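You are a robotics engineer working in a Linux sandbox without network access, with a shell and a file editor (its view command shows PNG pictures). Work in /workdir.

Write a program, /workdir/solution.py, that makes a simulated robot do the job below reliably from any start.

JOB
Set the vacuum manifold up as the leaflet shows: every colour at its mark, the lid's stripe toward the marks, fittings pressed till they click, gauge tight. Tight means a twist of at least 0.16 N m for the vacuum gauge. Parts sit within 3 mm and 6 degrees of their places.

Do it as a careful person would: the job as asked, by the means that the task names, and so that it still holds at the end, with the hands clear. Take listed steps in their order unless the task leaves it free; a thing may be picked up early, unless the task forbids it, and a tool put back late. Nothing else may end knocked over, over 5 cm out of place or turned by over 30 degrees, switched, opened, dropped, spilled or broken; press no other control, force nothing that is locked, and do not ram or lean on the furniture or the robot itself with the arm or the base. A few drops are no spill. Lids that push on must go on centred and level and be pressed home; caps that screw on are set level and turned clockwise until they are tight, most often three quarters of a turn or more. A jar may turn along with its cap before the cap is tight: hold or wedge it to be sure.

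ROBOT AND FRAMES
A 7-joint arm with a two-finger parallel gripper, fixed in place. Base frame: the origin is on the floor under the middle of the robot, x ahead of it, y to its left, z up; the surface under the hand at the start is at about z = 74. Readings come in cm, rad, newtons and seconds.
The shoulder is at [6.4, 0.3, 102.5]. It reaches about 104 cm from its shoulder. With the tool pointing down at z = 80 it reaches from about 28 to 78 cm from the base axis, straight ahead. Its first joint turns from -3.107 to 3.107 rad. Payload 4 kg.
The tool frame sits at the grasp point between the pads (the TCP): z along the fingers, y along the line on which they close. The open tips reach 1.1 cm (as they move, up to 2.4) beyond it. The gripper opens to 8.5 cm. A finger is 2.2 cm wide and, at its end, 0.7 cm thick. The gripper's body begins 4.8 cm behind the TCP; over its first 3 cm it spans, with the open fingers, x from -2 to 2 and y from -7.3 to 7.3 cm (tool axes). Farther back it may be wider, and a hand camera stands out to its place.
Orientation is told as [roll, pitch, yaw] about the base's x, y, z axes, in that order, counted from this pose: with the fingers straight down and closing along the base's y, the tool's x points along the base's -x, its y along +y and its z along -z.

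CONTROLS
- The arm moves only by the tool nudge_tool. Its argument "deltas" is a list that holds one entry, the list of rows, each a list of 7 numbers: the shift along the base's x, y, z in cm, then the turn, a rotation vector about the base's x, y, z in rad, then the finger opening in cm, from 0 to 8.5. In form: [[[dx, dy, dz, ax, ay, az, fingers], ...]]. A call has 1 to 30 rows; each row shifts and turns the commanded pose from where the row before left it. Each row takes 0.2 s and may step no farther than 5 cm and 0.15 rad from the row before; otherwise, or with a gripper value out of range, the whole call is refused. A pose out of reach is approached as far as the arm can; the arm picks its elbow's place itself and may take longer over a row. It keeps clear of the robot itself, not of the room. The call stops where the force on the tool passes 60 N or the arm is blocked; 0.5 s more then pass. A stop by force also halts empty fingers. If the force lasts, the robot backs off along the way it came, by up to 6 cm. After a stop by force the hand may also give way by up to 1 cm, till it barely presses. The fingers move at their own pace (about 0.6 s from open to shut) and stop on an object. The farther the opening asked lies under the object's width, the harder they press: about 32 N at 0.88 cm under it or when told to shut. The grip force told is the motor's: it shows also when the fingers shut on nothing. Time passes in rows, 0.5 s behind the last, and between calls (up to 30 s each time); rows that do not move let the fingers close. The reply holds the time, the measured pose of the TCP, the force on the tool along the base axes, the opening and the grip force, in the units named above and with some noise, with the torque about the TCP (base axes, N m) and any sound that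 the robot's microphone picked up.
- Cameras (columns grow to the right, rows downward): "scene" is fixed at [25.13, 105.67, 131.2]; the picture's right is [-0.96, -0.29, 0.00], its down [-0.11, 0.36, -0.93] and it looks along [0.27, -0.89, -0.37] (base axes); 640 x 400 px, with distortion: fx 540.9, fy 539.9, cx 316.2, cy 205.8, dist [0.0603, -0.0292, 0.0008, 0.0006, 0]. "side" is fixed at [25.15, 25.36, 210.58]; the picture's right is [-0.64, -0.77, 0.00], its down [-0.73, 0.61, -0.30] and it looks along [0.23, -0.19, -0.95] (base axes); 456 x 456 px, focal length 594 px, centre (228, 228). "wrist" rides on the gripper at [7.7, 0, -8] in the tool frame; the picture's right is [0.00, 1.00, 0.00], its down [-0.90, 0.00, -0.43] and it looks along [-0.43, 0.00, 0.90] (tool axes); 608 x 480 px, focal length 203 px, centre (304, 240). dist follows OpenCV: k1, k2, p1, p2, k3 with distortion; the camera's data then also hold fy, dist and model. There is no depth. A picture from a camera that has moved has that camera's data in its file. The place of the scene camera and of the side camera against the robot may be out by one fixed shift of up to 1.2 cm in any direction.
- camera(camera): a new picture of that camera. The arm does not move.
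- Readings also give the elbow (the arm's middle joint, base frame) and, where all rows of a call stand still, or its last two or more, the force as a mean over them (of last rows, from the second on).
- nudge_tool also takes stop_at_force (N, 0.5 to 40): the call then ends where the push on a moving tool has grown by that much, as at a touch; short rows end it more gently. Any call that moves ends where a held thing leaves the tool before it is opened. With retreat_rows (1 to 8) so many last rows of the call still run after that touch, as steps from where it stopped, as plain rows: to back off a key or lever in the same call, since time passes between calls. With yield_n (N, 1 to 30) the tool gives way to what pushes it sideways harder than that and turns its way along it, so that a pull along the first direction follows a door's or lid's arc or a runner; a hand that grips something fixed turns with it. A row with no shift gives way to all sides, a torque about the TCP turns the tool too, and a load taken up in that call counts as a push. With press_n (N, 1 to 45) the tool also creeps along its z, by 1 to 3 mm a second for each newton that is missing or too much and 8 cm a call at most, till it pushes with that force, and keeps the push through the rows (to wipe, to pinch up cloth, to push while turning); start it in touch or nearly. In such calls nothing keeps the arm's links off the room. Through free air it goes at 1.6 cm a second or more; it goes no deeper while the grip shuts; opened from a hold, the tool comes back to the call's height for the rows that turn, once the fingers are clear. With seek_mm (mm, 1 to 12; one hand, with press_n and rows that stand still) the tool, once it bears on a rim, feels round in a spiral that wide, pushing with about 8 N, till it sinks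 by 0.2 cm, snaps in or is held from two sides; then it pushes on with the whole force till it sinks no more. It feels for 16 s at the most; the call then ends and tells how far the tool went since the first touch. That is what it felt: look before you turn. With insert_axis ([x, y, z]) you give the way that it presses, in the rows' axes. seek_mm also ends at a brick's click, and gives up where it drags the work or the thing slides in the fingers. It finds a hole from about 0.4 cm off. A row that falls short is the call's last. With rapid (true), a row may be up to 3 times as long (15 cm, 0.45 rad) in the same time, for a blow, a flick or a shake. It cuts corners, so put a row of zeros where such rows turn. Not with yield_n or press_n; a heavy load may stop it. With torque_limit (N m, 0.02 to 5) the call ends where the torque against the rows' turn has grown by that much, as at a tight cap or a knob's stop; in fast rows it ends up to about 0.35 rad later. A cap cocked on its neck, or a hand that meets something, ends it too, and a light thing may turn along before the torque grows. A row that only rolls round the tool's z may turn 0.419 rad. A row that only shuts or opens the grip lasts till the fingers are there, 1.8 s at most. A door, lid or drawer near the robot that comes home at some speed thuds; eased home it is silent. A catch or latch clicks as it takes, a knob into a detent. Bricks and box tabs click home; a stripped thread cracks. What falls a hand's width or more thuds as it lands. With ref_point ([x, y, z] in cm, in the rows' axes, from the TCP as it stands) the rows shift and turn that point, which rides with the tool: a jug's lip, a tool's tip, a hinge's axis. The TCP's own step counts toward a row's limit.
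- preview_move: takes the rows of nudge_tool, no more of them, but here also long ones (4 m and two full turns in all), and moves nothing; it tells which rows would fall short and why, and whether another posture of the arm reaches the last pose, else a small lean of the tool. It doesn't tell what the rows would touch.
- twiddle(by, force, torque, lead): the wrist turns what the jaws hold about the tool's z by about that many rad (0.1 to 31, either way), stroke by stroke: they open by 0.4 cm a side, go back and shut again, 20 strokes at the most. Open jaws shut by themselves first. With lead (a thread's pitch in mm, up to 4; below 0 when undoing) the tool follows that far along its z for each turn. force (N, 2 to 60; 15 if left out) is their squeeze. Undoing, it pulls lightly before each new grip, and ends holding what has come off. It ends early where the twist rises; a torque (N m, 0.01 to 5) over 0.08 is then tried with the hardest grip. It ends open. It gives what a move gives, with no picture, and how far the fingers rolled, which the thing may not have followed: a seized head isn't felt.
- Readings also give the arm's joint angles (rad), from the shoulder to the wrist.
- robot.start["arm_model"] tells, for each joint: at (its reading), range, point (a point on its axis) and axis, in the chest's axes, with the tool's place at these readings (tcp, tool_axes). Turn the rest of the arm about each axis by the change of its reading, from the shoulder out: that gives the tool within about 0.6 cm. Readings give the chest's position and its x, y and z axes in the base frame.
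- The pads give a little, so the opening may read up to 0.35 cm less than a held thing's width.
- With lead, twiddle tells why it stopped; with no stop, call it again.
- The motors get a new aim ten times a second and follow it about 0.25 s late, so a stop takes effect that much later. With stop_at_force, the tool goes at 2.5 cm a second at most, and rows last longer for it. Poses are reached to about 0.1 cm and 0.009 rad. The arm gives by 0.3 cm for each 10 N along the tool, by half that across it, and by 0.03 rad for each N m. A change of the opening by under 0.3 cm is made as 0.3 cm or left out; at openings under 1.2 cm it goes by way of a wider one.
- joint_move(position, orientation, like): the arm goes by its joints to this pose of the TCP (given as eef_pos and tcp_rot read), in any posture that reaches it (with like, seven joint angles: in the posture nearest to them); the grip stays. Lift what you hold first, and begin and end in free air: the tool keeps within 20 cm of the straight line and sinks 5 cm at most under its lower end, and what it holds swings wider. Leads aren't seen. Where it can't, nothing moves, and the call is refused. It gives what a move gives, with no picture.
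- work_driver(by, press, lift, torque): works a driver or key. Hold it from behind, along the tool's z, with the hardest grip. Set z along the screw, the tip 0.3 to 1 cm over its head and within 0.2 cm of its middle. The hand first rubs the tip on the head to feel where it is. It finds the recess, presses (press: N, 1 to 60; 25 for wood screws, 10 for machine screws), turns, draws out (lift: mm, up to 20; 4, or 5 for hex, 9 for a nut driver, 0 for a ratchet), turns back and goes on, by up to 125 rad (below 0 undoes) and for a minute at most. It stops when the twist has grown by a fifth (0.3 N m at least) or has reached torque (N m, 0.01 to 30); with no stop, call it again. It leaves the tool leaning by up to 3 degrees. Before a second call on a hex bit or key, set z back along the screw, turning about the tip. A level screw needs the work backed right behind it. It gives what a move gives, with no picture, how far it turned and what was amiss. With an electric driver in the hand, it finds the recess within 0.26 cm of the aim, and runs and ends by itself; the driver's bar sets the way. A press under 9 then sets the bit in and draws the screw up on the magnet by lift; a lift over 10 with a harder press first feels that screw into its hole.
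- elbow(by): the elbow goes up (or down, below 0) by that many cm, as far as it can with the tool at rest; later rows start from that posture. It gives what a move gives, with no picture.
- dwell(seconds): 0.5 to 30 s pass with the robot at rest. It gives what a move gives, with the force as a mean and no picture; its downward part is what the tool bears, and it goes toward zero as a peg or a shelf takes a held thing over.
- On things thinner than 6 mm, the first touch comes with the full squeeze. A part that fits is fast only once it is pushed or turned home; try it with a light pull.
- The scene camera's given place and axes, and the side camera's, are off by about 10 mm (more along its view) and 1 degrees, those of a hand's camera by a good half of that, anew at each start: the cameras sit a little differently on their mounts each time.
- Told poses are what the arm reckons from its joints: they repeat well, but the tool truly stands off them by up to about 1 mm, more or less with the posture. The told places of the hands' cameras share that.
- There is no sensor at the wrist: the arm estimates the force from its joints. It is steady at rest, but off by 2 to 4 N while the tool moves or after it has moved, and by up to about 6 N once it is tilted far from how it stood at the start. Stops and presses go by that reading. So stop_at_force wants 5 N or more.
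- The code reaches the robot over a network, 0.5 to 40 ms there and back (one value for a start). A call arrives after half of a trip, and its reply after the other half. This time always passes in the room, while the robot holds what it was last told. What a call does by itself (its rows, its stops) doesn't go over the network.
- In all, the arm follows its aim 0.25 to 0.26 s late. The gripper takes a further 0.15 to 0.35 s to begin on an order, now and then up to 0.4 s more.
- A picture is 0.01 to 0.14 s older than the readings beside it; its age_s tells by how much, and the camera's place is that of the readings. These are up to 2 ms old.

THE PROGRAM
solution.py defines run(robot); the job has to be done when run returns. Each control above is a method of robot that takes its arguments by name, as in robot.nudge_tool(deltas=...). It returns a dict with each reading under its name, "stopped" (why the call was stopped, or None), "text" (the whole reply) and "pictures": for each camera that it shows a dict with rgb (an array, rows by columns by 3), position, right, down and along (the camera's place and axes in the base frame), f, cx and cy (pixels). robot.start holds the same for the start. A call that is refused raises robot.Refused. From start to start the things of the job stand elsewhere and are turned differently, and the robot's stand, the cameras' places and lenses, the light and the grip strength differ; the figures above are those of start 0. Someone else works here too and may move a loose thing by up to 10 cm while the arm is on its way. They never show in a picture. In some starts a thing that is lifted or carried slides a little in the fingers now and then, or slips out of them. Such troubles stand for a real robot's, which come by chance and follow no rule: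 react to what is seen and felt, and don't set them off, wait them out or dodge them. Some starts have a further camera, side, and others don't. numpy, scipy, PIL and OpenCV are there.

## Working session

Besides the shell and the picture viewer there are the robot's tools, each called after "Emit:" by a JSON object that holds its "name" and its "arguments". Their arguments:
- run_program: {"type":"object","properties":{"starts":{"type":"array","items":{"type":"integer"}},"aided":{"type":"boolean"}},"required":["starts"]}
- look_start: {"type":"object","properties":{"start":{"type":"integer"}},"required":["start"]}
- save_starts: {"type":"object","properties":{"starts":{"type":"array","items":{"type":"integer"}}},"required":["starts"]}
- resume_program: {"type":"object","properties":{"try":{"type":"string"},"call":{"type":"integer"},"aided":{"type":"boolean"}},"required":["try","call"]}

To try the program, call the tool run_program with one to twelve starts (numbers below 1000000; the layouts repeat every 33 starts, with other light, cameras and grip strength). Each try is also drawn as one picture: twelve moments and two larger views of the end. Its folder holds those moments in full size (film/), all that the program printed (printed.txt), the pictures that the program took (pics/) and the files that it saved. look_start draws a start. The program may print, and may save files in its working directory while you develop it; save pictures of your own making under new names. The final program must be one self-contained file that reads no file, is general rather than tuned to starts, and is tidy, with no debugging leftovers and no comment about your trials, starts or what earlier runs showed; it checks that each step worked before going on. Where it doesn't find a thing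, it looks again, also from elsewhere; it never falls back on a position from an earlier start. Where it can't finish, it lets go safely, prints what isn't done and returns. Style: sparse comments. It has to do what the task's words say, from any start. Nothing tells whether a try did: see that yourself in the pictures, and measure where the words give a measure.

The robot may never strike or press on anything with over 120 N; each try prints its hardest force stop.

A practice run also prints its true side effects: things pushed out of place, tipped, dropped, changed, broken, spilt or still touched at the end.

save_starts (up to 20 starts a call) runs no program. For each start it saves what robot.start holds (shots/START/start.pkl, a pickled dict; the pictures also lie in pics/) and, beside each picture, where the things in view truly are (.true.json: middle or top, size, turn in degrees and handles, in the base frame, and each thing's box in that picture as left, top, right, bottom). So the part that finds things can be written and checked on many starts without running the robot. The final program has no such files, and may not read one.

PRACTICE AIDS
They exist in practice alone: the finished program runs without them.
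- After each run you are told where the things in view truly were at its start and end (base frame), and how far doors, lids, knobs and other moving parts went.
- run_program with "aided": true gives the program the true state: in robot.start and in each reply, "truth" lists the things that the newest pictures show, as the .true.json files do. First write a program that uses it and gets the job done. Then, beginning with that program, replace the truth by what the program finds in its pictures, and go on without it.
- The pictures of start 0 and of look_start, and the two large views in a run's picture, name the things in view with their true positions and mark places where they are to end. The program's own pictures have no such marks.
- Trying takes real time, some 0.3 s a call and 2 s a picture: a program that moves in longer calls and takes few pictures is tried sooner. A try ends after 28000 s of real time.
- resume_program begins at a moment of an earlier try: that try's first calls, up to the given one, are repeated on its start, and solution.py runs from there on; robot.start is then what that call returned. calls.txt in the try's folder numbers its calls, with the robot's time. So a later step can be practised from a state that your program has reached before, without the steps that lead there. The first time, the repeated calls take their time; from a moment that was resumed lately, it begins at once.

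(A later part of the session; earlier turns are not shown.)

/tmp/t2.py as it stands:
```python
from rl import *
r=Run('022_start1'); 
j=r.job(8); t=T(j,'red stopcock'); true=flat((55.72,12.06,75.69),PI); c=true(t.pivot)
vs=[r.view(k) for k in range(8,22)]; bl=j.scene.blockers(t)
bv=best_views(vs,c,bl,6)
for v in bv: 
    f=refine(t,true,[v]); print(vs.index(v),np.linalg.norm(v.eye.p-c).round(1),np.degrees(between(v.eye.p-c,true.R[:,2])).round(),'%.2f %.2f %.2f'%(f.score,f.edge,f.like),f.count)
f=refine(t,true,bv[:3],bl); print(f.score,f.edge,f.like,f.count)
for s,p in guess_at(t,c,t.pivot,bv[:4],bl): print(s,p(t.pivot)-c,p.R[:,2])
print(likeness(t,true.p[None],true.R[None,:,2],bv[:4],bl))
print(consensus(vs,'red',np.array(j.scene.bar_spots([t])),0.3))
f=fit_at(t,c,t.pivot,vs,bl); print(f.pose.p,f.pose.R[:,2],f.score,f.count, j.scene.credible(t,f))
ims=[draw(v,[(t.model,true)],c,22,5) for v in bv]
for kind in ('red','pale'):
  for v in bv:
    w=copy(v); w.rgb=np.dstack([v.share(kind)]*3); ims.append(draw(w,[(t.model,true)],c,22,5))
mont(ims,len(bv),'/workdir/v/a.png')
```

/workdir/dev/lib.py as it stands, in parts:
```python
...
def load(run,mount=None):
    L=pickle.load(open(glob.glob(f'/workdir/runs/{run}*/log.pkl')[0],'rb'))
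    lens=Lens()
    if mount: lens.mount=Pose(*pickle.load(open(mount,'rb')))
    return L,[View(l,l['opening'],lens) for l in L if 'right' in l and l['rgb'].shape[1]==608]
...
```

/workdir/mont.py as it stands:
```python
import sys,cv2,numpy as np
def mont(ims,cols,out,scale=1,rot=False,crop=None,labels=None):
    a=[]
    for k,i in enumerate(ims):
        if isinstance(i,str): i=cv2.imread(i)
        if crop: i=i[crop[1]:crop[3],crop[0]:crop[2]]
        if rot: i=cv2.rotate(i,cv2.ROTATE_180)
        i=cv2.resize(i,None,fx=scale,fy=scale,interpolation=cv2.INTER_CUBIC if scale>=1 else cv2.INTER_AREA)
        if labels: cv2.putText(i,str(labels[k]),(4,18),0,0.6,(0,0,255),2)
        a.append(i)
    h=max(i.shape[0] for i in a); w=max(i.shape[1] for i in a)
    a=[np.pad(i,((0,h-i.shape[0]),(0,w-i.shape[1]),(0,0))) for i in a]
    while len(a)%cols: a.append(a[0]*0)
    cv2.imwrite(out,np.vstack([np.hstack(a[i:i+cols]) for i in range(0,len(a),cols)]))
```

```bash
cd /workdir; cat src/h_steps.py
```

```text
class Job(Hand):
    """The leaflet's steps."""

    def sight(self, seat, view):
        """Refines the place of a seat's parent from a picture taken just over it. Tells whether it is still about there."""
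        scene, there = self.scene, True
        for thing in [t for t in (scene.parts_tray, scene.tank, scene.rack, scene.lid, *scene.stopcocks) if seat.parent.rides_on(t)]:
            blockers = scene.blockers(thing, self.held, scene.tank) + self.load()
            result = fit_flat(thing.model, thing.pose, [view], shift=0.15, spin=0.015, reaches=(6, 4, 2.5, 1.5), blockers=blockers)
            if result.count > 40 and result.score < 1.3 * thing.sure and not thing.keys:
                wider = fit_flat(thing.model, thing.pose, [view], shift=0.6, spin=0.04, reaches=(16, 10, 6, 4, 2.5, 1.5), blockers=blockers)
                result = wider if wider.score > 1.3 * result.score else result
            log("  sight", thing.name, "%.2f %d" % (result.score, result.count), result.x[[0, 1, 5]] * (1, 1, 57.3) if result.count else 0)  #DBG
            if result.count > 40:
                there = result.score > thing.sure or bool(thing.keys) and there
                if result.score > thing.sure:
                    scene.place(thing, result.pose)
        return there

    def hover(self, seat, gap):
        """Sets the held thing upright just over its seat, by pictures of both."""
        arm = self.arm
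        for _ in range(3):
            view = self.look()
            self.check_hold(view)
            if not self.sight(seat, view):
                self.rise(arm.aim.p[2] + 3)
                self.check_tank()
                self.carry(seat.target())
                view = self.look()
                if not self.sight(seat, view):
                    raise Setback("its place is not to be seen")
            now = arm.pose * self.hold
            if len(seat.yaws) < 3:
                want = min(seat.target().poses, key=lambda pose: abs(wrap(pose.yaw - now.yaw)))
            else:
                want = Pose(seat.pose.p, align(now.R[:, 2], Z) @ now.R)
            want += (seat.depth + gap) * Z
            error = now.twist_to(want)
            log("  hover error", error)  #DBG
            self.move(arm.exact(want * self.hold.inv()), step=0.5, swing=0.05)
            if np.linalg.norm(error[:2]) < 0.2 and np.linalg.norm(error[3:]) < 0.04:
                break
        self.move(arm.exact(want * self.hold.inv()), step=0.5)

    def offset(self, seat):
        """The held thing's distance beside its seat, and its height over it."""
        off = (self.arm.pose * self.hold).p - seat.pose.p
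        return np.hypot(*off[:2]), off[2]

    def where(self, seat):  #DBG
        now = self.arm.pose * self.hold  #DBG
        return "%s tilt %s F %s" % ((now.p - seat.pose.p) @ seat.pose.R, (now.R[:2, 2] * 57.3).round(1), self.arm.force)  #DBG

    def push(self, force, rows=2, **options):
        """Presses straight down, giving way to the side load that the last press built up."""
        arm = self.arm
        aside = 0.015 * (arm.force - self.idle) * (1, 1, 0) * (arm.force[2] - self.idle[2] > 6)
        if arm.send([arm.aim + aside] * rows, press_n=float(force), insert_axis=[0, 0, -1], **options):
            arm.aim = arm.pose + -(arm.force - self.idle) * (0.015, 0.015, 0.06)
        log("  push", force, options, {k: v for k, v in arm.reply.items() if k not in KNOWN})  #DBG

    def probe(self, seat):
        """Taps round the expected place of a narrow hole till the held thing's tip drops in. Tells whether it has."""
        arm, over, rim = self.arm, self.arm.pose + (self.arm.pose * self.hold).twist_to(seat.pose)[:3] * (1, 1, 0), 0.0
        spots = lattice(*[np.arange(-0.36, 0.37, 0.04)] * 2, [0]).reshape(-1, 3)
        chance = np.exp(-(spots ** 2).sum(1) / 0.05) * (np.linalg.norm(spots, axis=1) < 0.38)
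        caught = np.linalg.norm(spots[:, None] - spots, axis=2) < 0.11
        for tap in range(14):
            if tap:
                goal = over + spots[(caught @ chance).argmax()]
                self.move(arm.aim + 0.4 * Z, arm.exact(goal), step=0.4)
                self.move(arm.exact(goal))
            arm.move(arm.aim + -(self.offset(seat)[1] + 0.1) * Z, step=0.12, stop_at_force=5)
            log("  tap", self.where(seat), bool(arm.stopped))  #DBG
            if self.offset(seat)[1] < max(rim, LUER) - 0.42:
                return True
            rim = self.offset(seat)[1] if tap == 0 else min(rim, self.offset(seat)[1])
            touch = ((arm.pose * self.hold).p - seat.pose.p) * (1, 1, 0)
            chance *= 1 - 0.9 * np.exp(-(np.linalg.norm(spots - touch, axis=1) / 0.11) ** 4)
        return False

    def lower(self, seat, attempt):
        """Lowers the held thing into a wide opening, and feels for it if it bears on the rim. Tells whether it is in."""
        arm, deep = self.arm, seat.depth > 2
        arm.move(arm.aim + -(0.45 + min(seat.depth + 0.05, 1.6)) * Z, step=0.2 if deep else 0.15, stop_at_force=6)
        log("  lowered", self.where(seat), bool(arm.stopped))  #DBG
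        if self.offset(seat)[1] > seat.depth - 0.35 or deep and arm.stopped:
            self.push(6, seek_mm=(2 if self.held.keys else 3) + 0.5 * attempt)
            log("  sought", self.where(seat))  #DBG
        aside, height = self.offset(seat)
        if height > max(seat.depth - 0.35, 0.2) or aside > (0.9 if seat.parent is self.scene.parts_tray else 0.45):
            return False
        if deep and height > 0.3:
            arm.move(arm.aim + -(height - 0.4) * Z, step=0.4, stop_at_force=8)
            arm.move(arm.aim + -(self.offset(seat)[1] + 0.3) * Z, step=0.15, stop_at_force=6)
            log("  down", self.where(seat), bool(arm.stopped))  #DBG
        return self.offset(seat)[1] < max(0.6, seat.spare + 0.1)

    def insert(self, seat):
        arm, narrow = self.arm, seat.depth == LUER
        for attempt in range(2 if narrow else 4):
            self.hover(seat, 0.45)
            self.idle = arm.force
            log("  over", self.where(seat))  #DBG
            if self.probe(seat) if narrow else self.lower(seat, attempt):
                return
            self.move(arm.aim + (seat.depth + 0.8 - self.offset(seat)[1]) * Z, step=0.4)
        raise Setback("it does not go in")

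    def bring(self, thing, views, seat):
        """Sets a thing into a seat, if there is a grip for that. A plug or column held from above is pressed home at once."""
        scene = self.scene
        choice = self.choose(thing, thing.grips(), seat.target())
        if not choice:
            return False
        self.take(thing, views, *choice)
        self.lift()
        if thing is scene.lid:
            self.check_tank()
        self.carry(seat.target())
        self.insert(seat)
        if thing is scene.lid:
            self.press(seat, (12,))
        elif seat.depth == LUER and thing not in scene.stopcocks and self.hold.R[2, 2] < -0.95:
            thing.fast = self.press(seat)
        self.let_go()
        return True

    def holes(self, thing, shunned=None):
        """Free holes of the tray in which a column can stand, the roomiest first."""
        tray = self.scene.parts_tray
        loose = self.scene.obstacles(thing, tray)
        seats = [Seat(tray, (x, y, 1.4), top - 1.4, spare=1.3) for x, _, top in BARS[1:] for y in BAR_HOLES if tray.pose]
        loose.floor, space = -99, {seat: 0.0 for seat in seats}
        for seat in seats:
            space[seat] = loose.gap(seat.pose(np.outer(np.arange(seat.depth, 8), Z)), 5)
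            if shunned:
                space[seat] *= min(1, np.linalg.norm(seat.pose.p - shunned.centre) / 16) ** 2
        return sorted((s for s in seats if space[s] > 1.6), key=lambda s: 0.02 * np.linalg.norm(s.pose.p[:2]) - space[s])[:3]

    def goals(self, thing):
        """Where a thing goes next: a lying column is first stood up in the tray, to be taken from above."""
        return self.holes(thing) if thing in self.scene.columns and not thing.upright else [thing.seat]

    def rests(self, thing):
        """Poses in which a thing can lie on a bare part of the table, well in reach."""
        scene = self.scene
        obstacles = scene.obstacles(thing)
        size = max(thing.length / 2, 2) if thing.keys else 10
        spots = scene.ground.bare[(scene.ground.bare[:, :2] % 2 == 0).all(1)]
        spots = spots[np.abs(np.linalg.norm(spots[:, :2], axis=1) - 52) < 16]
        space = np.array([min(obstacles.solids and min(s.distance(p + 0.5 * Z) for s in obstacles.solids), scene.ground.margin(p) - 1, size + 5) for p in spots])
        poses = []
        for spot in spots[np.argsort(-space + 0.03 * np.linalg.norm(spots - thing.centre, axis=1))[:1 if thing.keys else 12]]:
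            for yaw in deg(np.arange(0, 360, 15)):
                if thing.keys:
                    side = heading(thing.pose.R[2]) if not thing.upright else 0
                    pose = Pose(spot + (thing.radius + 0.1) * Z, turn(Z * yaw) @ turn(-Y * PI / 2) @ turn(-Z * side)) * Pose(-np.array(thing.pivot))
                else:
                    pose = flat(spot, yaw)
                points = pose(thing.hull())
                if Obstacles(obstacles.solids, 0).gap(points) > 1.2 and scene.ground.margin(points).min() > 1:
                    poses.append(pose)
        return poses

    def shift(self, thing, views):
        """Lays a thing where it can be taken well, if there is a grip for that."""
        before, poses = thing.pose, []
        for pose in self.rests(thing) if self.takes(thing, thing.spare_grips()) else ():
            thing.pose = pose
            goals = [seat.target() for seat in self.goals(thing)[:1] if seat.ready]
            for grip, _ in self.takes(thing, sorted(thing.grips(), key=lambda g: g.cost)[:24])[:4]:
                if reachable(pose * grip.pose) and all(self.puts(thing, grip.pose, grip.width, goal) for goal in goals):
                    poses.append(pose)
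                    break
        thing.pose = before
        choice = self.choose(thing, thing.spare_grips(), Target(poses))
        if not choice:
            return False
        self.take(thing, views, *choice)
        self.lift()
        self.set_down(self.carry(Target(poses)))
        return True

    def set_down(self, end):
        arm = self.arm
        self.check_grip()
        self.idle = arm.force
        if arm.move(arm.exact(end + 1 * Z), step=0.5, stop_at_force=7):
            arm.move(arm.exact(end + -0.1 * Z), step=0.2, stop_at_force=6)
        if arm.pose.p[2] > end.p[2] + 0.6:
            self.push(6, seek_mm=3)
            arm.move(Pose(np.r_[arm.pose.p[:2], end.p[2]], arm.aim.R), step=0.3, stop_at_force=6)
        self.let_go()

    def take_from_above(self, thing, views, turned=0.0):
        """Grips a seated thing along its axis, such that the wrist can then turn it by an angle."""
        spin = Pose(thing.pose.p, turn(Z * turned)) * Pose(-thing.pose.p)
        others = self.scene.obstacles(thing)
        options = self.takes(thing, thing.top_grips())
        options.sort(key=lambda o: abs(wrap(heading((thing.pose * o[0].pose).R[:, 0]) + turned / 2 - heading(thing.centre - SHOULDER))))
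        for grip, opening in options:
            tool = thing.pose * grip.pose
            half = Pose(tool.p, turn(Z * turned / 2) @ tool.R)
            if others.hand_gap(spin * tool, grip.width + 0.45) > 0.15:
                for way, _ in plans(self.arm.q, self.arm.aim, tool + 3.5 * Z, self.clearance(opening), [tool, half, spin * tool]):
                    self.take(thing, views, grip, opening, way)
                    self.idle = self.arm.force
                    return
        raise Setback("no grip from above")

    def tighten(self):
        """Screws the held gauge in. Tells whether it has become tight."""
        arm = self.arm
        for _ in range(6):
            arm.read(self.robot.twiddle(by=12.0, force=15, torque=0.22, lead=1.0))
            log("  twiddle", arm.pose.p, arm.stopped, arm.reply["fingers rolled"])  #DBG
            if "torque asked" in arm.reply["text"]:
                return True
        return False

    def press(self, seat, forces=(15, 24, 30, 36, 44)):
        """Presses the held thing ever harder till it clicks, then eases off. Tells whether it clicked."""
        start = self.offset(seat)[1]
        for force in forces:
            if not self.arm.clicked and self.offset(seat)[1] > start - 0.9:
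                self.push(force, 7)
                log("  pressed", force, self.where(seat))  #DBG
        self.push(max(self.idle[2], 0) + 3, 8)
        log("  eased", self.where(seat))  #DBG
        return self.arm.clicked

    def wing_error(self, pose):
        """The turn that would make a stopcock's wing point toward the marks."""
        return wrap(self.scene.tank.pose.yaw - PI / 2 - pose.yaw)

    def turn_wing(self):
        arm = self.arm
        for _ in range(3):
            angle = self.wing_error(arm.pose * self.hold)
            log("  turn %.1f" % np.degrees(angle))  #DBG
            if abs(angle) < 0.02:
                break
            axis = (arm.pose * self.hold).p
            self.move(*[Pose(axis, turn(Z * angle * t)) * Pose(-axis) * arm.aim for t in (0.5, 1)], swing=0.1)
            self.check_hold(self.look())

    def fasten(self, thing, views):
        """Takes a seated thing from above, and screws it tight or turns it right and presses it home."""
        stopcock = thing in self.scene.stopcocks
        self.take_from_above(thing, views, self.wing_error(thing.pose) * stopcock)
        if stopcock:
            self.turn_wing()
        fast = self.tighten() if thing is self.scene.gauge else self.press(thing.seat)
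        self.let_go()
        thing.fast = fast and (thing is self.scene.gauge or self.arm.clicked)

    def advance(self, thing):
        """Looks at a thing and does what it needs next."""
        scene, seat = self.scene, thing.seat
        views = self.find(thing)
        log("  at", thing.pose.p, thing.pose.R[:, 2], "yaw %.1f" % np.degrees(thing.pose.yaw), "merit %.2f" % thing.merit, "seat", seat.pose.p)  #DBG
        if not seat.holds(thing, thing.pose):
            thing.fast = False
            if not (any(self.bring(thing, views, goal) for goal in self.goals(thing)) or self.shift(thing, views) or self.make_room(thing)):
                raise Setback("no grip")
        elif thing.keys and thing not in scene.tubes and not thing.fast or thing in scene.stopcocks and abs(self.wing_error(thing.pose)) > 0.07:
            self.fasten(thing, views)
        else:
            if thing is scene.rack and np.cos(thing.pose.yaw - scene.tank.pose.yaw) < 0:
                thing.pose = thing.pose * flat((0, 0, 0), PI)
            if thing in scene.stopcocks:
                thing.pose = flat(seat.pose.p - 0.05 * Z, thing.pose.yaw)
            thing.done = True

    def hindrances(self, thing):
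        """The fewest loose things that stand in the way of taking a thing."""
        loose = [t for t in self.scene.things if t.keys and t.pose and not t.done and t is not thing]
        alone = {t: Obstacles(t.solids(t.pose), -99) for t in loose if np.linalg.norm(t.centre - thing.centre) < 18}
        options = []
        for grip, _ in self.takes(thing, thing.spare_grips(), loose):
            tools = [thing.pose * grip.pose + h * Z for h in (0, 1.5, 3.5)]
            if reachable(tools[0]):
                options.append([t for t in alone if min(alone[t].hand_gap(tool, min(grip.width + 0.4, OPEN), 0.3) for tool in tools) < 0.25])
        options.sort(key=len)
        return list(dict.fromkeys(t for option in options for t in option))

    def slide(self, thing, way, wanted):
        """How far a thing has to slide one way, with what lies before it, till a wanted one can be gripped; and the poses of them all then."""
        scene = self.scene
        lying, fixed = scene.lying, scene.obstacles(*scene.lying)
        poses = {t: t.pose for t in lying}
        moving, allowed = [thing], {t: min(0, fixed.gap(t.body + 0.2 * Z)) - 0.25 for t in lying}
        try:
            for distance in np.arange(1.0, 18):
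                for t in moving:
                    t.pose += way
                    if fixed.gap(t.body + 0.2 * Z) < allowed[t] or scene.ground.margin(t.body).min() < 3:
                        return None
                    moving += [u for u in lying if u not in moving and Obstacles(t.solids(t.pose), -99).gap(u.body) < 0.5]
                for t in set(moving) & set(wanted):
                    others = scene.obstacles(t)
                    if any(others.hand_gap(t.pose * g.pose + 0.4 * Z, g.width + 1) > 0.4 and reachable(t.pose * g.pose) for g in wanted[t]):
                        return distance + 0.7, {t: t.pose for t in moving}
        finally:
            for t in lying:
                t.pose = poses[t]

    def strokes(self, thing, way, distance):
        """Straight strokes of the fingertips that push a thing one way, each with its cost."""
        scene, middle = self.scene, thing.body.mean(0)
        fixed, everything, alone = scene.obstacles(*scene.lying), scene.obstacles(), Obstacles(thing.solids(thing.pose), -99)
        for spin, lean, aside, floor in product(range(4), deg([0, 7, 14]), (0, -0.4, 0.4, -0.8, 0.8), (TABLE, TABLE + TRAY_TOP)):
            R = aimed(heading(way) + spin * PI / 2, lean, heading(middle - SHOULDER))
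            tool = Pose(middle + aside * np.cross(Z, way) - finger_tip(FORK) * R[:, 2], R)
            tool += (floor + 0.2 - tool(hand_points(FORK)[0])[:, 2].min()) * Z
            back = next((s for s in np.arange(0, 7, 0.3) if alone.hand_gap(tool + -s * way, FORK) > 0.5), 0)
            start, end = tool + -back * way, tool + (distance + 0.6 - back) * way
            if back > 1 and reachable(start) and reachable(end):
                gaps = [everything.hand_gap(start + h * Z, FORK, 0.5) for h in (0, 1.5, 3.5)] + [fixed.hand_gap(pose, FORK, 0.5) for pose in sample([start, end], 1.0)]
                if min(gaps) > 0.18:
                    yield 0.2 * distance + abs(aside) + 2 * lean + 0.3 * (spin % 2) + 3 * max(0, 0.38 - min(gaps)) + floor - TABLE, start, end

    def shoves(self, things):
        """The pushes that free one of the things, the best first."""
        wanted = {t: sorted(rough_grips(t), key=lambda g: g.cost + (g.width > 4))[:60] for t in things if t in self.scene.lying}
        options = []
        for thing, angle in product(wanted, np.arange(16) * PI / 8 + (self.scene.parts_tray.pose or Pose()).yaw):
            distance, after = self.slide(thing, level(angle), wanted) or (0, None)
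            if after:
                options += [(cost + 0.5 * len(after), start, end, after) for cost, start, end in self.strokes(thing, level(angle), distance)]
        return [option[1:] for option in sorted(options, key=lambda o: o[0]) if not self.shunned(option[1])]

    def shove(self, things):
        """Pushes things along with the fingertips to where one of them can be gripped."""
        arm = self.arm
        for start, end, after in self.shoves(things)[:30]:
            for way, _ in plans(arm.q, arm.aim, start + 3.5 * Z, self.clearance(FORK), [start, end, end + 3.5 * Z]):
                log("  shove", [t.name for t in after], start.p, end.p - start.p)  #DBG
                self.failed.append(start)
                self.set_fingers(FORK)
                self.move(*way)
                self.move(arm.exact(start + 1.2 * Z), step=1.2)
                self.move(arm.exact(start), step=0.3, stop_at_force=8)
                arm.move(arm.exact(end), step=0.5, stop_at_force=10)
                log("  shoved", arm.pose.p - end.p, arm.force, arm.stopped)  #DBG
                self.move(arm.aim + 0.4 * unit(start.p - end.p), step=0.4)
                self.move(arm.aim + 4 * Z, step=1.5)
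                for thing, pose in after.items():
                    thing.pose = pose + (arm.pose.p - end.p) * (1, 1, 0)
                return True
        return False

    def make_room(self, thing):
        """Moves a loose thing out of the way of another, or else pushes them to where there is room."""
        queue = self.hindrances(thing)
        log("  hindered by", [t.name for t in queue])  #DBG
        for other in queue:
            standing = other in self.scene.columns and other.upright
            if standing or self.takes(other, other.spare_grips()):
                views = self.find(other)
                if any(self.bring(other, views, hole) for hole in self.holes(other, thing)) if standing else self.shift(other, views):
                    return True
            queue += [t for t in self.hindrances(other) if t not in queue and t is not thing]
        return self.shove([thing] + queue)

    def easiest(self, things):
        known = sorted((t for t in things if t.pose), key=lambda t: (not t.seat.holds(t, t.pose), not t.upright))
        tests = (lambda t: t.upright or self.takes(t, t.grips()), lambda t: self.takes(t, t.spare_grips()))
        return next((t for test in tests for t in known if test(t)), (known + things)[0])

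    def work(self, things):
        """Installs the things of one step, the easiest first. Tells whether all are in."""
        trouble = Counter()
        while True:
            todo = [t for t in things if not t.done and t.seat.ready and trouble[t] < TRIES]
            if not todo:
                return all(t.done for t in things)
            least = min(trouble[t] for t in todo)
            thing = self.easiest([t for t in todo if trouble[t] < least + 1])
            trouble[thing] += 0.2
            try:
                log(thing.name, "trouble %.1f" % trouble[thing])  #DBG
                self.advance(thing)
                mark(self, thing.name + " True") if thing.done else 0  #DBG
            except Setback as setback:
                log("  SETBACK", setback)  #DBG
                trouble[thing] += 2 if not thing.pose else 1
                self.recover()

    def put_back(self):
        """Returns the held thing to where it was taken, or else sets it down where it is."""
        arm = self.arm
        try:
            home = self.held.pose * self.hold.inv()
            if np.linalg.norm((home.p - arm.pose.p)[:2]) > 1:
                self.rise(arm.aim.p[2] + 3)
                home = self.carry(Target([self.held.pose], self.lifted))
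            self.set_down(home)
        except Setback:
            if self.holding():
                lowest = (arm.pose * self.hold)(self.held.hull())[:, 2].min()
                arm.move(arm.pose + (TABLE - lowest) * Z, step=0.4, stop_at_force=6)
                self.let_go()

    def recover(self):
        """Frees the hand after a setback."""
        arm = self.arm
        if self.holding():
            self.put_back()
        if self.held:
            self.held.pose = None
        self.held, self.hold = None, None
        arm.stay(1, grip=max(arm.grip, arm.opening + 0.6))
        self.rise(min(arm.pose.p[2] + 7, 100))
```

```bash
cd /workdir/dev; cat rl.py t2.py sub.py; cat ../lg.sh ../sm.sh; ls ../runs | tail -20; nproc; free -g
```

```text
from lib import *
import json
exec(compile(open('/workdir/dev/z_dbg.py').read().split('_look =')[0].replace('def log(','def _log('),'dbg','exec'),globals())
np.set_printoptions(precision=2,suppress=True,linewidth=200)
def log(*a): print(*a)
import lib
class Run:
    """offline access to a run: r.job(k) restores the state at view k; r.view(k)"""
    def __init__(s,name):
        s.d=glob.glob(f'/workdir/runs/{name}')[0]; s.S=pickle.load(open(s.d+'/views.pkl','rb'))
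        s.files=sorted(glob.glob(s.d+'/pics/*_wrist.png'),key=lambda f:int(os.path.basename(f).split('_')[0]))[-len(s.S):]
        st=sorted(glob.glob(s.d+'/state_*.pkl')); s.ground=pickle.load(open(st[0],'rb'))[1] if st else None
        s.lens=Lens(); s.lens.mount=Pose(*s.S[-1]['mount']); s.lens.table=s.S[-1]['table']
    def view(s,k):
        j=json.load(open(s.files[k][:-4]+'.json')); j['rgb']=cv2.imread(s.files[k])[:,:,::-1]
        v=View(j,s.S[k]['opening'],s.lens); v.tool=v.tool.moved(s.S[k].get('offset',np.zeros(6))); return v
    def job(s,k=-1,st=None):
        d=s.S[k] if st is None else pickle.load(open(s.d+f'/state_{st}.pkl','rb'))[0]
        j=Job.__new__(Job); j.lens=Lens(); j.held=j.hold=None; j.failed=[]; j.scene=Scene(); j.arm=Arm.__new__(Arm); restore(j,d,s.ground)
        j.arm.q=d['q']; j.arm.opening=d['opening']; j.arm.pose=j.arm.aim
        j.held=next((t for t in j.scene.things if t.name==d['held']),None); j.hold=d['hold'] and Pose(*d['hold']); j.width=d['opening']
        return j
    def draw(s,k,centre=None,half=(130,100),zoom=2,st=None):
        v=s.view(k); j=s.job(k if st is None else st); it=[(t.model,v.tool*j.hold if t is j.held else t.pose) for t in j.scene.things if t.pose and t.model]
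        if isinstance(centre,str): t=[t for t in j.scene.things if t.name==centre][0]; centre=v.tool(j.hold(t.pivot)) if t is j.held else t.centre
        if centre is None: centre=v.tool((0,0,2))
        im=draw(v,it,centre,half,zoom); cv2.putText(im,str(k),(4,18),0,0.6,(0,0,255),2); return im
def T(j,name): return [t for t in j.scene.things if t.name==name][0]
if __name__=='__main__':
    # rl.py RUN cols zoom half centre|- views...
    r=Run(sys.argv[1]); z=float(sys.argv[3]); h=int(sys.argv[4]); c=None if sys.argv[5]=='-' else sys.argv[5]
    mont([r.draw(int(k.split(':')[0]),c,(h,int(h*.8)),z,int(k.split(':')[1]) if ':' in k else None) for k in sys.argv[6:]],int(sys.argv[2]),'/workdir/v/a.png')
from rl import *
lib.log=log
r=Run('029_start7')
cases=[('red',10,-178),('red',14,-178),('red',18,-178),('yellow',29,-168),('green',44,-168),('green',48,-168),('blue',136,-166),('blue',141,-166)]
data=[]
for c,k,tr in cases:
    j=r.job(k+2); sc=j.scene; t=T(j,c+' stopcock'); V=[r.view(k),r.view(k+1)]
    bl=in_the_way(sc.blockers(t),V,t.centre,2.2)
    f=sc.refit(t,V,reaches=(12,8,5,3,2,1.5))
    for v in V: data.append((c,v,f.pose,deg(tr),bl,np.degrees(wrap(heading(v.eye.p-t.centre)-deg(tr)))))
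data.sort(key=lambda d:d[5]); print([int(d[5]) for d in data])
def model(c,R=1.17,w=0.1,z0=0.92,z1=2.25,hub=0.85,hr=0.3,rb=0.61,rt=0.575,zb=0.8,zt=2.25,top=3.2):
    m=[drum("pale", 0, 0.8, 0.2), drum(c, zb, zt, rb), drum("pale", zt, top, rt), Shape(corners((0.5, -w, z0), (R, w, z1)), c), hole(0.23, 0, 0, top, on=2)]
    if hub: m.append(Shape(np.r_[ring(hr,0.5,n=12),ring(hr,hub,n=12)][:,[2,1,0]]+(0,0,(z0+z1)/2),c))
    return m
def ev(**kw):
    F=[fit_free(model(c,**kw),flat(p.p,tr),[v],(0,0,1.55),shift=0.15,tilt=0.02,spin=0.3,reaches=(5,3,2,1.5,1.5),blockers=bl,spacing=1) for c,v,p,tr,bl,a in data]
    e=np.degrees([wrap(f.pose.yaw-d[3]) for f,d in zip(F,data)])
    print(kw,e.round(0).astype(int),'rms %.1f score %.3f'%(np.sqrt((e**2).mean()),np.mean([f.score for f in F])))
if __name__=='__main__':
    ev(hub=0); ev()
    for k,vs in dict(R=(1.13,1.21,1.25),w=(0.08,0.12),z0=(0.85,1.0),z1=(2.15,2.2,2.3),hub=(0.8,0.92),hr=(0.26,0.34),rb=(0.58,0.63),rt=(0.56,0.6),zb=(0.75,0.85),zt=(2.2,2.3),top=(3.15,3.25)).items():
        for x in vs: ev(**{k:x})
def sub(f,a,b,n=1):
    f='/workdir/'+f; s=open(f).read(); assert s.count(a)>=1,(f,a); open(f,'w').write(s.replace(a,b) if n==0 else s.replace(a,b,n))
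def between_(f,a,b,new):
    f='/workdir/'+f; s=open(f).read(); i=s.index(a); j=s.index(b,i) if b else len(s); open(f,'w').write(s[:i]+new+s[j:])
A,B,C,D,E,F,G,H=['src/'+n+'.py' for n in 'a_head b_const c_vision d_models e_arm f_find g_job h_steps'.split()]
#!/bin/bash
# lg.sh RUN [from] [n]
grep -v "  look" /workdir/runs/$1/log.txt | tail -n +${2:-1} | head -${3:-60} | cut -c1-${4:-200}
#!/bin/bash
# sm.sh RUNPREFIX : one line per start
for d in $(ls -d /workdir/runs/$1* | sort -V); do echo "$(basename $d): $(grep -h 'MARK\|SETBACK\|missing \[.*\]$\|HEARD\|Error' $d/log.txt | grep -v searched | cut -c12- | sed -E 's/MARK (.*) True real [0-9]+/+\1/; s/MARK (.*) False real [0-9]+/FAIL(\1)/; s/MARK survey real/S/; s/  SETBACK /!/; s/; the commanded.*//; s/stopped in row [0-9]+: //; s/  HEARD /~/; s/(red|yellow|green|blue|purple) (t|s|c)(ube|topcock|olumn)/\1\U\2/g; s/ellow|reen|lue|urple//g' | uniq -c | sed -E 's/^ *1 //; s/^ *([0-9]+) /\1x/' | tr '\n' ' ') [$(grep MARK $d/log.txt | tail -1 | awk '{print $NF}')s]"; done
020_start1
021_start1
022_start1
023_start1
024_start1
025_start1
026_start0
026_start10
026_start11
026_start2
026_start3
026_start4
026_start5
026_start6
026_start7
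026_start8
026_start9
027_start7
028_start7
029_start7
2
               total        used        free      shared  buff/cache   available
Mem:               3           0           3           0           0           3
Swap:              0           0           0
```

```bash
cd /workdir; grep -n -i "stopcock\|turn \|pressed\|HEARD\|eased\|hold firm\|shut \| at \[" runs/029_start7/log.txt | sed -n 1,110p | cut -c1-190
```

```text
1: 310     0 red stopcock trouble 0.2
6: 314   663   refit red stopcock 0.64 163 [-0.2   0.03  0.09]
7: 314   663   refit green stopcock 0.79 205 [ 0.05 -0.1  -0.05]
8: 314   663   at [50.66 22.1  75.51] [-0.  0.  1.] yaw 179.1 merit 0.64 seat [62.65 11.96 85.57]
13: 322   675   shut 1.12 of 1.15 35.0 [-1.2  0.3  0.8] None
15: 325   677   hold firm 0.53 32 [ 0.04 -0.01 -0.   -0.    0.    0.   -0.01] slid 0.54 [ 0.05 -0.01  0.02 -0.   -0.   -0.   -0.01]
17: 327   680   hold firm 0.63 33 [ 0.01 -0.02  0.   -0.   -0.   -0.    0.  ] slid 0.65 [ 0.02 -0.02  0.03 -0.   -0.01 -0.    0.01]
22: 329   681   hold firm 0.62 33 [ 0.01 -0.01  0.   -0.   -0.   -0.    0.01] slid 0.63 [ 0.01 -0.01  0.03 -0.    0.   -0.    0.01]
30: 342   698 red stopcock trouble 0.4
33: 347   702   refit red stopcock 0.61 325 [ 0.11 -0.05  0.02]
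34: 347   702   at [62.82 11.95 85.59] [0. 0. 1.] yaw -177.1 merit 0.61 seat [62.85 12.   85.56]
38: 355   711   shut 1.08 of 1.15 34.6 [-0.5  0.1  2.4] None
39: 355   711   turn 1.9
41: 357   712   hold firm 0.52 33 [ 0.   -0.04 -0.    0.    0.    0.   -0.01] slid 0.59 [-0.03 -0.03  0.01  0.    0.04 -0.    0.02]
42: 357   712   turn 0.9
44: 358   714   pressed 15 [-0.   0.1 -0. ] tilt [-0.3 -0.6] F [-3.3  0.  15.8]
45: 359   716   HEARD snap
46: 359   716   push 24 {} {'stopped': None, 'heard': 'snap'}
47: 359   716   pressed 24 [-0.02  0.09 -0.1 ] tilt [-0.6 -0.6] F [-5.3 -0.2 24.3]
49: 360   718   eased [-0.02  0.07 -0.1 ] tilt [-0.4 -0.5] F [0.6 0.6 4.7]
50: 364   722 red stopcock trouble 0.6
53: 369   726   refit red stopcock 0.60 306 [-0.06 -0.03 -0.05]
54: 369   726   at [62.85 11.98 85.42] [0. 0. 1.] yaw 179.2 merit 0.60 seat [62.85 12.   85.56]
58: 377   735   shut 1.08 of 1.15 34.6 [-0.7 -1.4 -0.4] None
59: 377   735   turn 5.7
61: 379   736   hold firm 0.59 32 [-0.04 -0.03  0.    0.   -0.    0.   -0.  ] slid 0.60 [-0.05 -0.03  0.03  0.   -0.    0.    0.01]
62: 379   736   turn 0.1
64: 380   738   eased [ 0.   -0.07 -0.08] tilt [ 0.1 -0.1] F [-0.3 -1.4  2.9]
65: 384   742 red stopcock trouble 0.8
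68: 389   747   refit red stopcock 0.57 308 [ 0.06  0.   -0.12]
69: 389   747   at [62.85 11.99 85.36] [-0.  0.  1.] yaw -179.1 merit 0.57 seat [62.85 12.   85.56]
73: 397   756   shut 1.08 of 1.15 34.5 [-0.7 -1.4  0. ] None
74: 397   756   turn 1.7
76: 399   757   hold firm 0.58 32 [-0.05 -0.02  0.    0.   -0.    0.   -0.01] slid 0.60 [-0.06 -0.02  0.03  0.   -0.01  0.   -0.01]
77: 399   757   turn 1.0
79: 400   759   eased [ 0.01 -0.09 -0.13] tilt [0.1 0.2] F [-2.  -1.1  2.9]
80: 404   763 red stopcock trouble 1.0
83: 409   767   refit red stopcock 0.71 330 [0.03 0.03 0.05]
84: 409   767   at [62.8  12.01 85.48] [0. 0. 1.] yaw -176.6 merit 0.71 seat [62.85 12.   85.56]
85: 409   767 MARK red stopcock True real 120
86: 409   767 yellow stopcock trouble 0.2
90: 413   770   refit yellow stopcock 0.82 208 [ 0.09 -0.11 -0.16]
91: 413   770   at [40.46 29.31 74.64] [ 0.2   0.98 -0.06] yaw 169.6 merit 0.82 seat [63.15  8.71 85.56]
96: 421   779   shut 1.05 of 1.15 34.4 [ 1.8 -0.4  3.2] None
98: 424   781   hold firm 0.54 26 [-0.01 -0.02  0.    0.    0.   -0.    0.01] slid 0.59 [-0.03 -0.02  0.02  0.    0.03 -0.   -0.  ]
100: 426   786   hold firm 0.36 26 [-0.01  0.02  0.   -0.    0.    0.    0.  ] slid 0.41 [-0.03  0.01  0.02 -0.    0.03  0.   -0.  ]
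109: 442   808 yellow stopcock trouble 0.4
112: 451   824   refit yellow stopcock 0.61 290 [ 0.08  0.06 -0.15]
113: 451   824   at [63.09  8.73 85.67] [ 0. -0.  1.] yaw 123.9 merit 0.61 seat [63.05  8.74 85.56]
117: 459   834   shut 1.08 of 1.15 35.0 [-0.7 -0.9 -0.4] None
118: 459   834   turn 62.9
120: 461   837   hold firm 0.46 32 [ 0.04  0.    0.    0.    0.    0.   -0.01] slid 0.52 [ 0.08 -0.03  0.    0.    0.03 -0.    0.02]
121: 461   837   turn 0.2
123: 462   839   pressed 15 [0.04 0.14 0.02] tilt [-0.2  0. ] F [-5.2 -0.4 14.5]
124: 463   841   HEARD snap
125: 463   841   push 24 {} {'stopped': None, 'heard': 'snap'}
126: 463   841   pressed 24 [-0.02  0.19 -0.11] tilt [-0.5 -0.1] F [-5.5 -1.5 23.3]
128: 464   843   eased [-0.03  0.15 -0.11] tilt [-0.4 -0.2] F [1.  0.  3.9]
129: 468   847 yellow stopcock trouble 0.6
132: 473   852   refit yellow stopcock 0.53 315 [ 0.05 -0.06  0.01]
133: 473   852   at [63.23  8.71 85.46] [0. 0. 1.] yaw -172.4 merit 0.53 seat [63.05  8.74 85.56]
134: 473   852 MARK yellow stopcock True real 239
135: 473   852 green stopcock trouble 0.2
140: 477   855   refit green stopcock 0.84 191 [ 0.14 -0.02  0.05]
141: 477   855   at [46.59 22.45 75.77] [ 0.29  0.96 -0.02] yaw 163.6 merit 0.84 seat [63.34  5.46 85.56]
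146: 485   872   shut 1.24 of 1.15 35.3 [-0.6 -0.7  1.7] None
148: 488   874   hold firm 0.34 41 [-0.04 -0.01 -0.    0.   -0.    0.   -0.  ] slid 0.35 [-0.05 -0.01 -0.04  0.   -0.    0.   -0.01]
149: 495   883 green stopcock trouble 0.4
152: 504   903   refit green stopcock 0.81 191 [-0.01 -0.04 -0.1 ]
153: 504   903   at [47.58 10.48 74.57] [ 0.24  0.97 -0.02] yaw 166.4 merit 0.81 seat [63.34  5.46 85.56]
158: 512   916   shut 1.05 of 1.15 34.9 [ 2.1 -0.2  2.1] None
160: 515   918   hold firm 0.48 39 [ 0.15 -0.04 -0.    0.    0.   -0.    0.  ] slid 0.62 [ 0.2  -0.04  0.01  0.    0.   -0.   -0.01]
162: 517   923   hold firm 0.48 38 [-0.01 -0.01  0.    0.   -0.    0.   -0.  ] slid 0.51 [ 0.02 -0.02  0.02  0.   -0.02  0.    0.  ]
175: 545   963 green stopcock trouble 0.6
178: 551   978   refit green stopcock 0.54 287 [-0.13  0.04 -0.02]
179: 551   978   at [63.25  5.38 85.56] [-0.  0.  1.] yaw 80.1 merit 0.54 seat [63.18  5.42 85.56]
183: 559   991   shut 1.12 of 1.15 34.6 [0.3 0.8 2.8] None
184: 559   991   turn 105.1
186: 561   996   hold firm 0.39 35 [ 0.04 -0.02 -0.   -0.    0.   -0.    0.02] slid 0.49 [ 0.08 -0.02  0.01  0.    0.05 -0.    0.01]
187: 561   996   turn -0.8
189: 562   998   pressed 15 [ 0.06  0.27 -0.06] tilt [-1.5 -3.3] F [-3.1  3.5 14.8]
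190: 563  1000   HEARD snap
191: 563  1000   push 24 {} {'stopped': None, 'heard': 'snap'}
192: 563  1000   pressed 24 [ 0.02  0.25 -0.17] tilt [-1.6 -3.4] F [-6.3  3.3 24.1]
194: 564  1002   eased [ 0.02  0.23 -0.17] tilt [-1.6 -3.1] F [0.8 2.5 6.2]
195: 568  1006 green stopcock trouble 0.8
198: 573  1011   refit green stopcock 0.50 304 [-0.04 -0.08  0.03]
199: 573  1011   at [63.33  5.26 85.42] [ 0. -0.  1.] yaw -166.8 merit 0.50 seat [63.18  5.42 85.56]
203: 581  1023   shut 1.12 of 1.15 35.0 [-1.3  0.5  0.9] None
204: 581  1023   turn -8.4
206: 583  1024   hold firm 0.54 33 [ 0.07 -0.03 -0.    0.    0.    0.   -0.01] slid 0.58 [ 0.1  -0.02  0.03  0.    0.    0.   -0.01]
207: 583  1024   turn 0.1
209: 584  1026   eased [ 0.09  0.19 -0.14] tilt [-0.1 -0.1] F [-0.8 -0.3  3.6]
210: 588  1029 green stopcock trouble 1.0
213: 593  1033   refit green stopcock 0.47 308 [ 0.15 -0.    0.02]
214: 593  1033   at [63.52  5.34 85.44] [0. 0. 1.] yaw -171.7 merit 0.47 seat [63.18  5.42 85.56]
215: 593  1033 MARK green stopcock True real 505
216: 593  1033 purple stopcock trouble 0.2
221: 597  1042   refit purple stopcock 0.75 180 [ 0.05 -0.04 -0.05]
222: 597  1042   at [57.29 45.8  74.58] [-1.    0.01 -0.01] yaw 89.0 merit 0.75 seat [64.03 -4.44 85.56]
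227: 604  1059   shut 1.80 of 1.73 34.2 [-1.   0.5 -0.1] None
228: 613  1074 purple stopcock trouble 0.4
231: 618  1078   refit purple stopcock 0.82 209 [ 0.03  0.04 -0.02]
232: 618  1078   at [47.63 10.58 74.63] [ 0.26  0.96 -0.03] yaw -16.1 merit 0.82 seat [64.03 -4.44 85.56]
237: 627  1094   shut 1.08 of 1.15 34.4 [0.6 1.5 2.5] None
239: 630  1096   hold firm 0.26 36 [ 0.12 -0.03 -0.    0.    0.   -0.   -0.01] slid 0.58 [ 0.2  -0.05 -0.02  0.    0.02 -0.    0.02]
241: 632  1102   hold firm 0.51 37 [-0.   -0.02 -0.    0.   -0.   -0.    0.  ] slid 0.49 [-0.   -0.01  0.    0.    0.    0.    0.01]
249: 645  1119 purple stopcock trouble 0.6
252: 651  1134   refit purple stopcock 0.45 289 [-0.09  0.04  0.08]
253: 651  1134   at [64.22 -4.62 85.65] [-0.  0.  1.] yaw -81.7 merit 0.45 seat [64.1  -4.56 85.56]
```

```bash
cd /workdir; python3 - <<E
import json,glob
f=sorted(glob.glob('shots/7/pics/*true.json'))
print(f)
d=json.load(open(f[0]))
d=d if isinstance(d,list) else d['things']
for t in d[:3]+[t for t in d if 'stopcock' in str(t)][:2]: print(t)
print([t['name'] for t in d])
E
cd dev; python3 t2.py 2>&1 | tail -30; cat lib.py | head -60
```

```text
['shots/7/pics/000_scene.true.json', 'shots/7/pics/000_side.true.json', 'shots/7/pics/000_wrist.true.json']
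{'name': 'manifold tank', 'centre': [63.6, 0.6, 79.1], 'size': [31.0, 11.0, 10.2], 'yaw': -84.0, 'tilt': 0, 'foot_top_z': [74.0, 84.2], 'box': [220, 174, 320, 258]}
{'name': 'collection rack', 'centre': [71.4, -31.2, 79.0], 'size': [21.1, 4.5, 7.9], 'yaw': -92.0, 'tilt': 0, 'foot_top_z': [75.1, 83.0], 'box': [272, 160, 320, 199]}
{'name': 'manifold lid', 'centre': [60.0, -32.4, 76.4], 'size': [22.4, 5.8, 2.7], 'yaw': -101.0, 'tilt': 0, 'foot_top_z': [75.1, 77.8], 'box': [309, 176, 369, 202]}
{'name': 'red stopcock', 'centre': [50.4, 22.1, 77.1], 'size': [1.2, 1.8, 3.2], 'yaw': -90.0, 'tilt': 0, 'foot_top_z': [75.5, 78.7], 'box': [292, 249, 304, 267]}
{'name': 'yellow stopcock', 'centre': [40.5, 30.9, 74.5], 'size': [1.2, 1.8, 3.2], 'yaw': 169.0, 'tilt': 90, 'foot_top_z': [73.6, 75.4], 'box': [333, 302, 352, 317]}
['manifold tank', 'collection rack', 'manifold lid', 'red collection tube', 'yellow collection tube', 'green collection tube', 'blue collection tube', 'purple collection tube', 'red stopcock', 'red filter column', 'yellow stopcock', 'yellow filter column', 'green stopcock', 'green filter column', 'blanking plug', 'blue stopcock']
[-72, -31, -17, -14, -13, -11, -10, -2, -1, 27, 48, 49, 51, 57, 58, 75]
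{'hub': 0} [ 1  2  1  2  1  1  1  2  2 -2 -4 -4 -4 -2 -3 -5] rms 2.7 score 0.525
{} [ 1  2  1  2  1  1  2  2  2 -3 -4 -4 -4 -2 -3 -5] rms 2.7 score 0.529
{'R': 1.13} [ 1  3  1  2  2  2  3  2  2 -4 -4 -6 -3 -3 -3 -4] rms 3.0 score 0.514
{'R': 1.21} [ 1  1  0  2  1  0  1  2  2 -1 -4 -4 -3 -2 -3 -4] rms 2.3 score 0.527
{'R': 1.25} [ 2 -1  0  2  1  0  2  1  2  2 -4  1 -3  4  2 -3] rms 2.2 score 0.512
{'w': 0.08} [ 3  3  1  2  1  2  3  3  3 -3 -6 -5 -5 -4 -4 -5] rms 3.5 score 0.527
{'w': 0.12} [ 0  0  1  2  1  0  2  0  1 -1 -3 -3 -2 -1 -1 -1] rms 1.5 score 0.544
{'z0': 0.85} [ 1  2  1  3  2  1  2  2  2 -3 -4 -4 -4 -2 -2 -3] rms 2.5 score 0.538
{'z0': 1.0} [ 1  2  1  2  1  1  2  2  2 -2 -4 -4 -4 -3 -3 -3] rms 2.5 score 0.529
{'z1': 2.15} [-2  2  1  2  2  1  2  2  2 -3 -6 -7 -6 -6 -6 -7] rms 4.2 score 0.521
{'z1': 2.2} [ 4  2  1  2  2  1  2  2  2 -3 -5 -6 -5 -4 -4 -6] rms 3.6 score 0.526
{'z1': 2.3} [-1  1  1  2  1  1  2  2  2 -2 -3 -2 -2 -1 -1 -1] rms 1.8 score 0.533
{'hub': 0.8} [ 1  2  1  2  1  1  2  2  2 -2 -4 -4 -4 -2 -3 -5] rms 2.7 score 0.529
{'hub': 0.92} [ 1  2  1  2  1  0  2  2  2 -2 -4 -4 -4 -2 -3 -5] rms 2.6 score 0.530
{'hr': 0.26} [ 1  2  2  3  2  1  2  2  2 -2 -4 -4 -4 -2 -3 -5] rms 2.8 score 0.525
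{'hr': 0.34} [ 1  2 -1  1  0 -2  0  1  2 -2 -2 -4 -4 -2 -3 -5] rms 2.4 score 0.533
{'rb': 0.58} [ 2  2  1  3  2  1  2  2  2 -2 -4 -6 -4 -3 -3 -6] rms 3.1 score 0.545
{'rb': 0.63} [ 1  1  1  2  1  0  2  2 -2 -2 -4 -4 -3 -2 -2 -3] rms 2.4 score 0.517
{'rt': 0.56} [ 0  1  1  2  1  0  2  1  2 -2 -4 -4 -3 -3 -3 -3] rms 2.5 score 0.521
{'rt': 0.6} [ 2  2  2  2  2  2  3  2  2 -2 -4 -5 -3 -2 -2 -2] rms 2.6 score 0.506
{'zb': 0.75} [ 1  2  1  2  1  1  2  2  2 -3 -4 -5 -4 -2 -3 -4] rms 2.7 score 0.528
{'zb': 0.85} [ 2  2  1  2  1  1  2  2  2 -3 -4 -4 -4 -2 -3 -4] rms 2.6 score 0.528
{'zt': 2.2} [ 1  2  1  2  1  1  2  2  2 -2 -4 -4 -4 -2 -2 -2] rms 2.4 score 0.519
{'zt': 2.3} [ 1  2  1  2  2  1  2  2  2 -3 -4 -4 -4 -3 -3 -4] rms 2.7 score 0.523
{'top': 3.15} [-1  1  1  2  1  1  2  2  2 -2 -3 -3 -3 -2 -2 -2] rms 1.9 score 0.530
{'top': 3.25} [ 4  3  1  2  2  1  2  2  2 -3 -5 -6 -5 -3 -4 -4] rms 3.4 score 0.519
import sys,glob,pickle,os
sys.path.insert(0,'/workdir')
_ns={}
for _f in sorted(glob.glob('/workdir/src/[a-y]_*.py')):
    exec(compile(open(_f).read(),_f,'exec'),globals())
from mont import mont
np.set_printoptions(precision=3,suppress=True,linewidth=200)
def draw(view,items,centre=None,half=40,zoom=5,blockers=()):
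    im=np.clip(view.rgb*255,0,255).astype(np.uint8)[:,:,::-1]
    if centre is None: c=view.centre; 
    else: c=view.project(centre)[0]
    hx,hy=(half,half) if np.isscalar(half) else half
    M=np.array([[zoom,0,zoom*(hx-c[0])],[0,zoom,zoom*(hy-c[1])]],float)
    im=cv2.warpAffine(im,M,(int(2*hx*zoom),int(2*hy*zoom)),flags=cv2.INTER_CUBIC)
    for model,pose in items:
        P,uv,n,o=outline(model,pose,view,1.5,blockers)
        for u in uv@M[:,:2].T+M[:,2]: cv2.circle(im,(int(round(u[0])),int(round(u[1]))),1 if zoom>2 else 0,(255,0,255),-1)
    return im
from scipy.optimize import least_squares
def hull_dist(view,pts,uv):
    a=view.project(pts)[0]; o=cv2.convexHull(a.astype(np.float32),returnPoints=False).ravel(); a=a[o]
    s=np.roll(a,-1,0)-a; n=np.c_[s[:,1],-s[:,0]]/(np.linalg.norm(s,axis=1)[:,None]+1e-9)
    return (uv@n.T-(a*n).sum(1)).max(1)
def measure(fn,par,inst,sig=(1,1,1,.1,.1,.3),reaches=(5,3,2,2),blockers=(),psig=0.3,quiet=False):
    """inst: list of [pose, views, extra kwargs]"""
    names=list(par); p=np.array([par[k] for k in names],float); p0=p.copy(); sig=np.array(sig,float)
    poses=[i[0] for i in inst]
    for reach in reaches:
        obs=[]
        for j,i in enumerate(inst):
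            m=fn(**dict(zip(names,p)),**(i[2] if len(i)>2 else {}))
            for v in i[1]:
                P,uv,n,o=outline(m,poses[j],v,1.5,blockers)
                if not len(uv): continue
                off,s=find_edges(m,v,uv,n,o,reach); k=s>0.4
                obs.append((j,v,(uv+n*off[:,None])[k],o[k]))
        def res(x):
            out=[(x[:len(p)]-p0)/psig]; ms=[fn(**dict(zip(names,x[:len(p)])),**(i[2] if len(i)>2 else {})) for i in inst]
            T=[poses[j].moved(x[len(p)+6*j:len(p)+6*j+6]) for j in range(len(inst))]
            for j in range(len(inst)): out.append(x[len(p)+6*j:len(p)+6*j+6]/sig)
            for j,v,uv,o in obs:
                for k in set(o): out.append(hull_dist(v,T[j](ms[j][k].points),uv[o==k]))
            return np.concatenate(out)
        r=least_squares(res,np.r_[p,np.zeros(6*len(inst))],loss='cauchy',f_scale=reach/4,max_nfev=12,diff_step=None)
        p=r.x[:len(p)]; poses=[poses[j].moved(r.x[len(p)+6*j:len(p)+6*j+6]) for j in range(len(inst))]
    if not quiet:
        print({k:round(float(v),3) for k,v in zip(names,p)},'mad %.2f'%np.median(np.abs(r.fun)))
        for q in poses: print('   ',q.p,'yaw %.1f'%np.degrees(q.yaw),'z',q.R[:,2])
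    return dict(zip(names,p)),poses
def load(run,mount=None):
    L=pickle.load(open(glob.glob(f'/workdir/runs/{run}*/log.pkl')[0],'rb'))
    lens=Lens()
    if mount: lens.mount=Pose(*pickle.load(open(mount,'rb')))
    return L,[View(l,l['opening'],lens) for l in L if 'right' in l and l['rgb'].shape[1]==608]
def loadx(run):
    d=f'/workdir/runs/{run}'
    L=pickle.load(open(d+'/log.pkl','rb')); st=pickle.load(open(d+'/state.pkl','rb'))
    lens=Lens(); lens.mount=Pose(*st['mount']); lens.table=st['table']
    return [View(l,l['opening'],lens) for l in L],Pose(*st['tank'])
```

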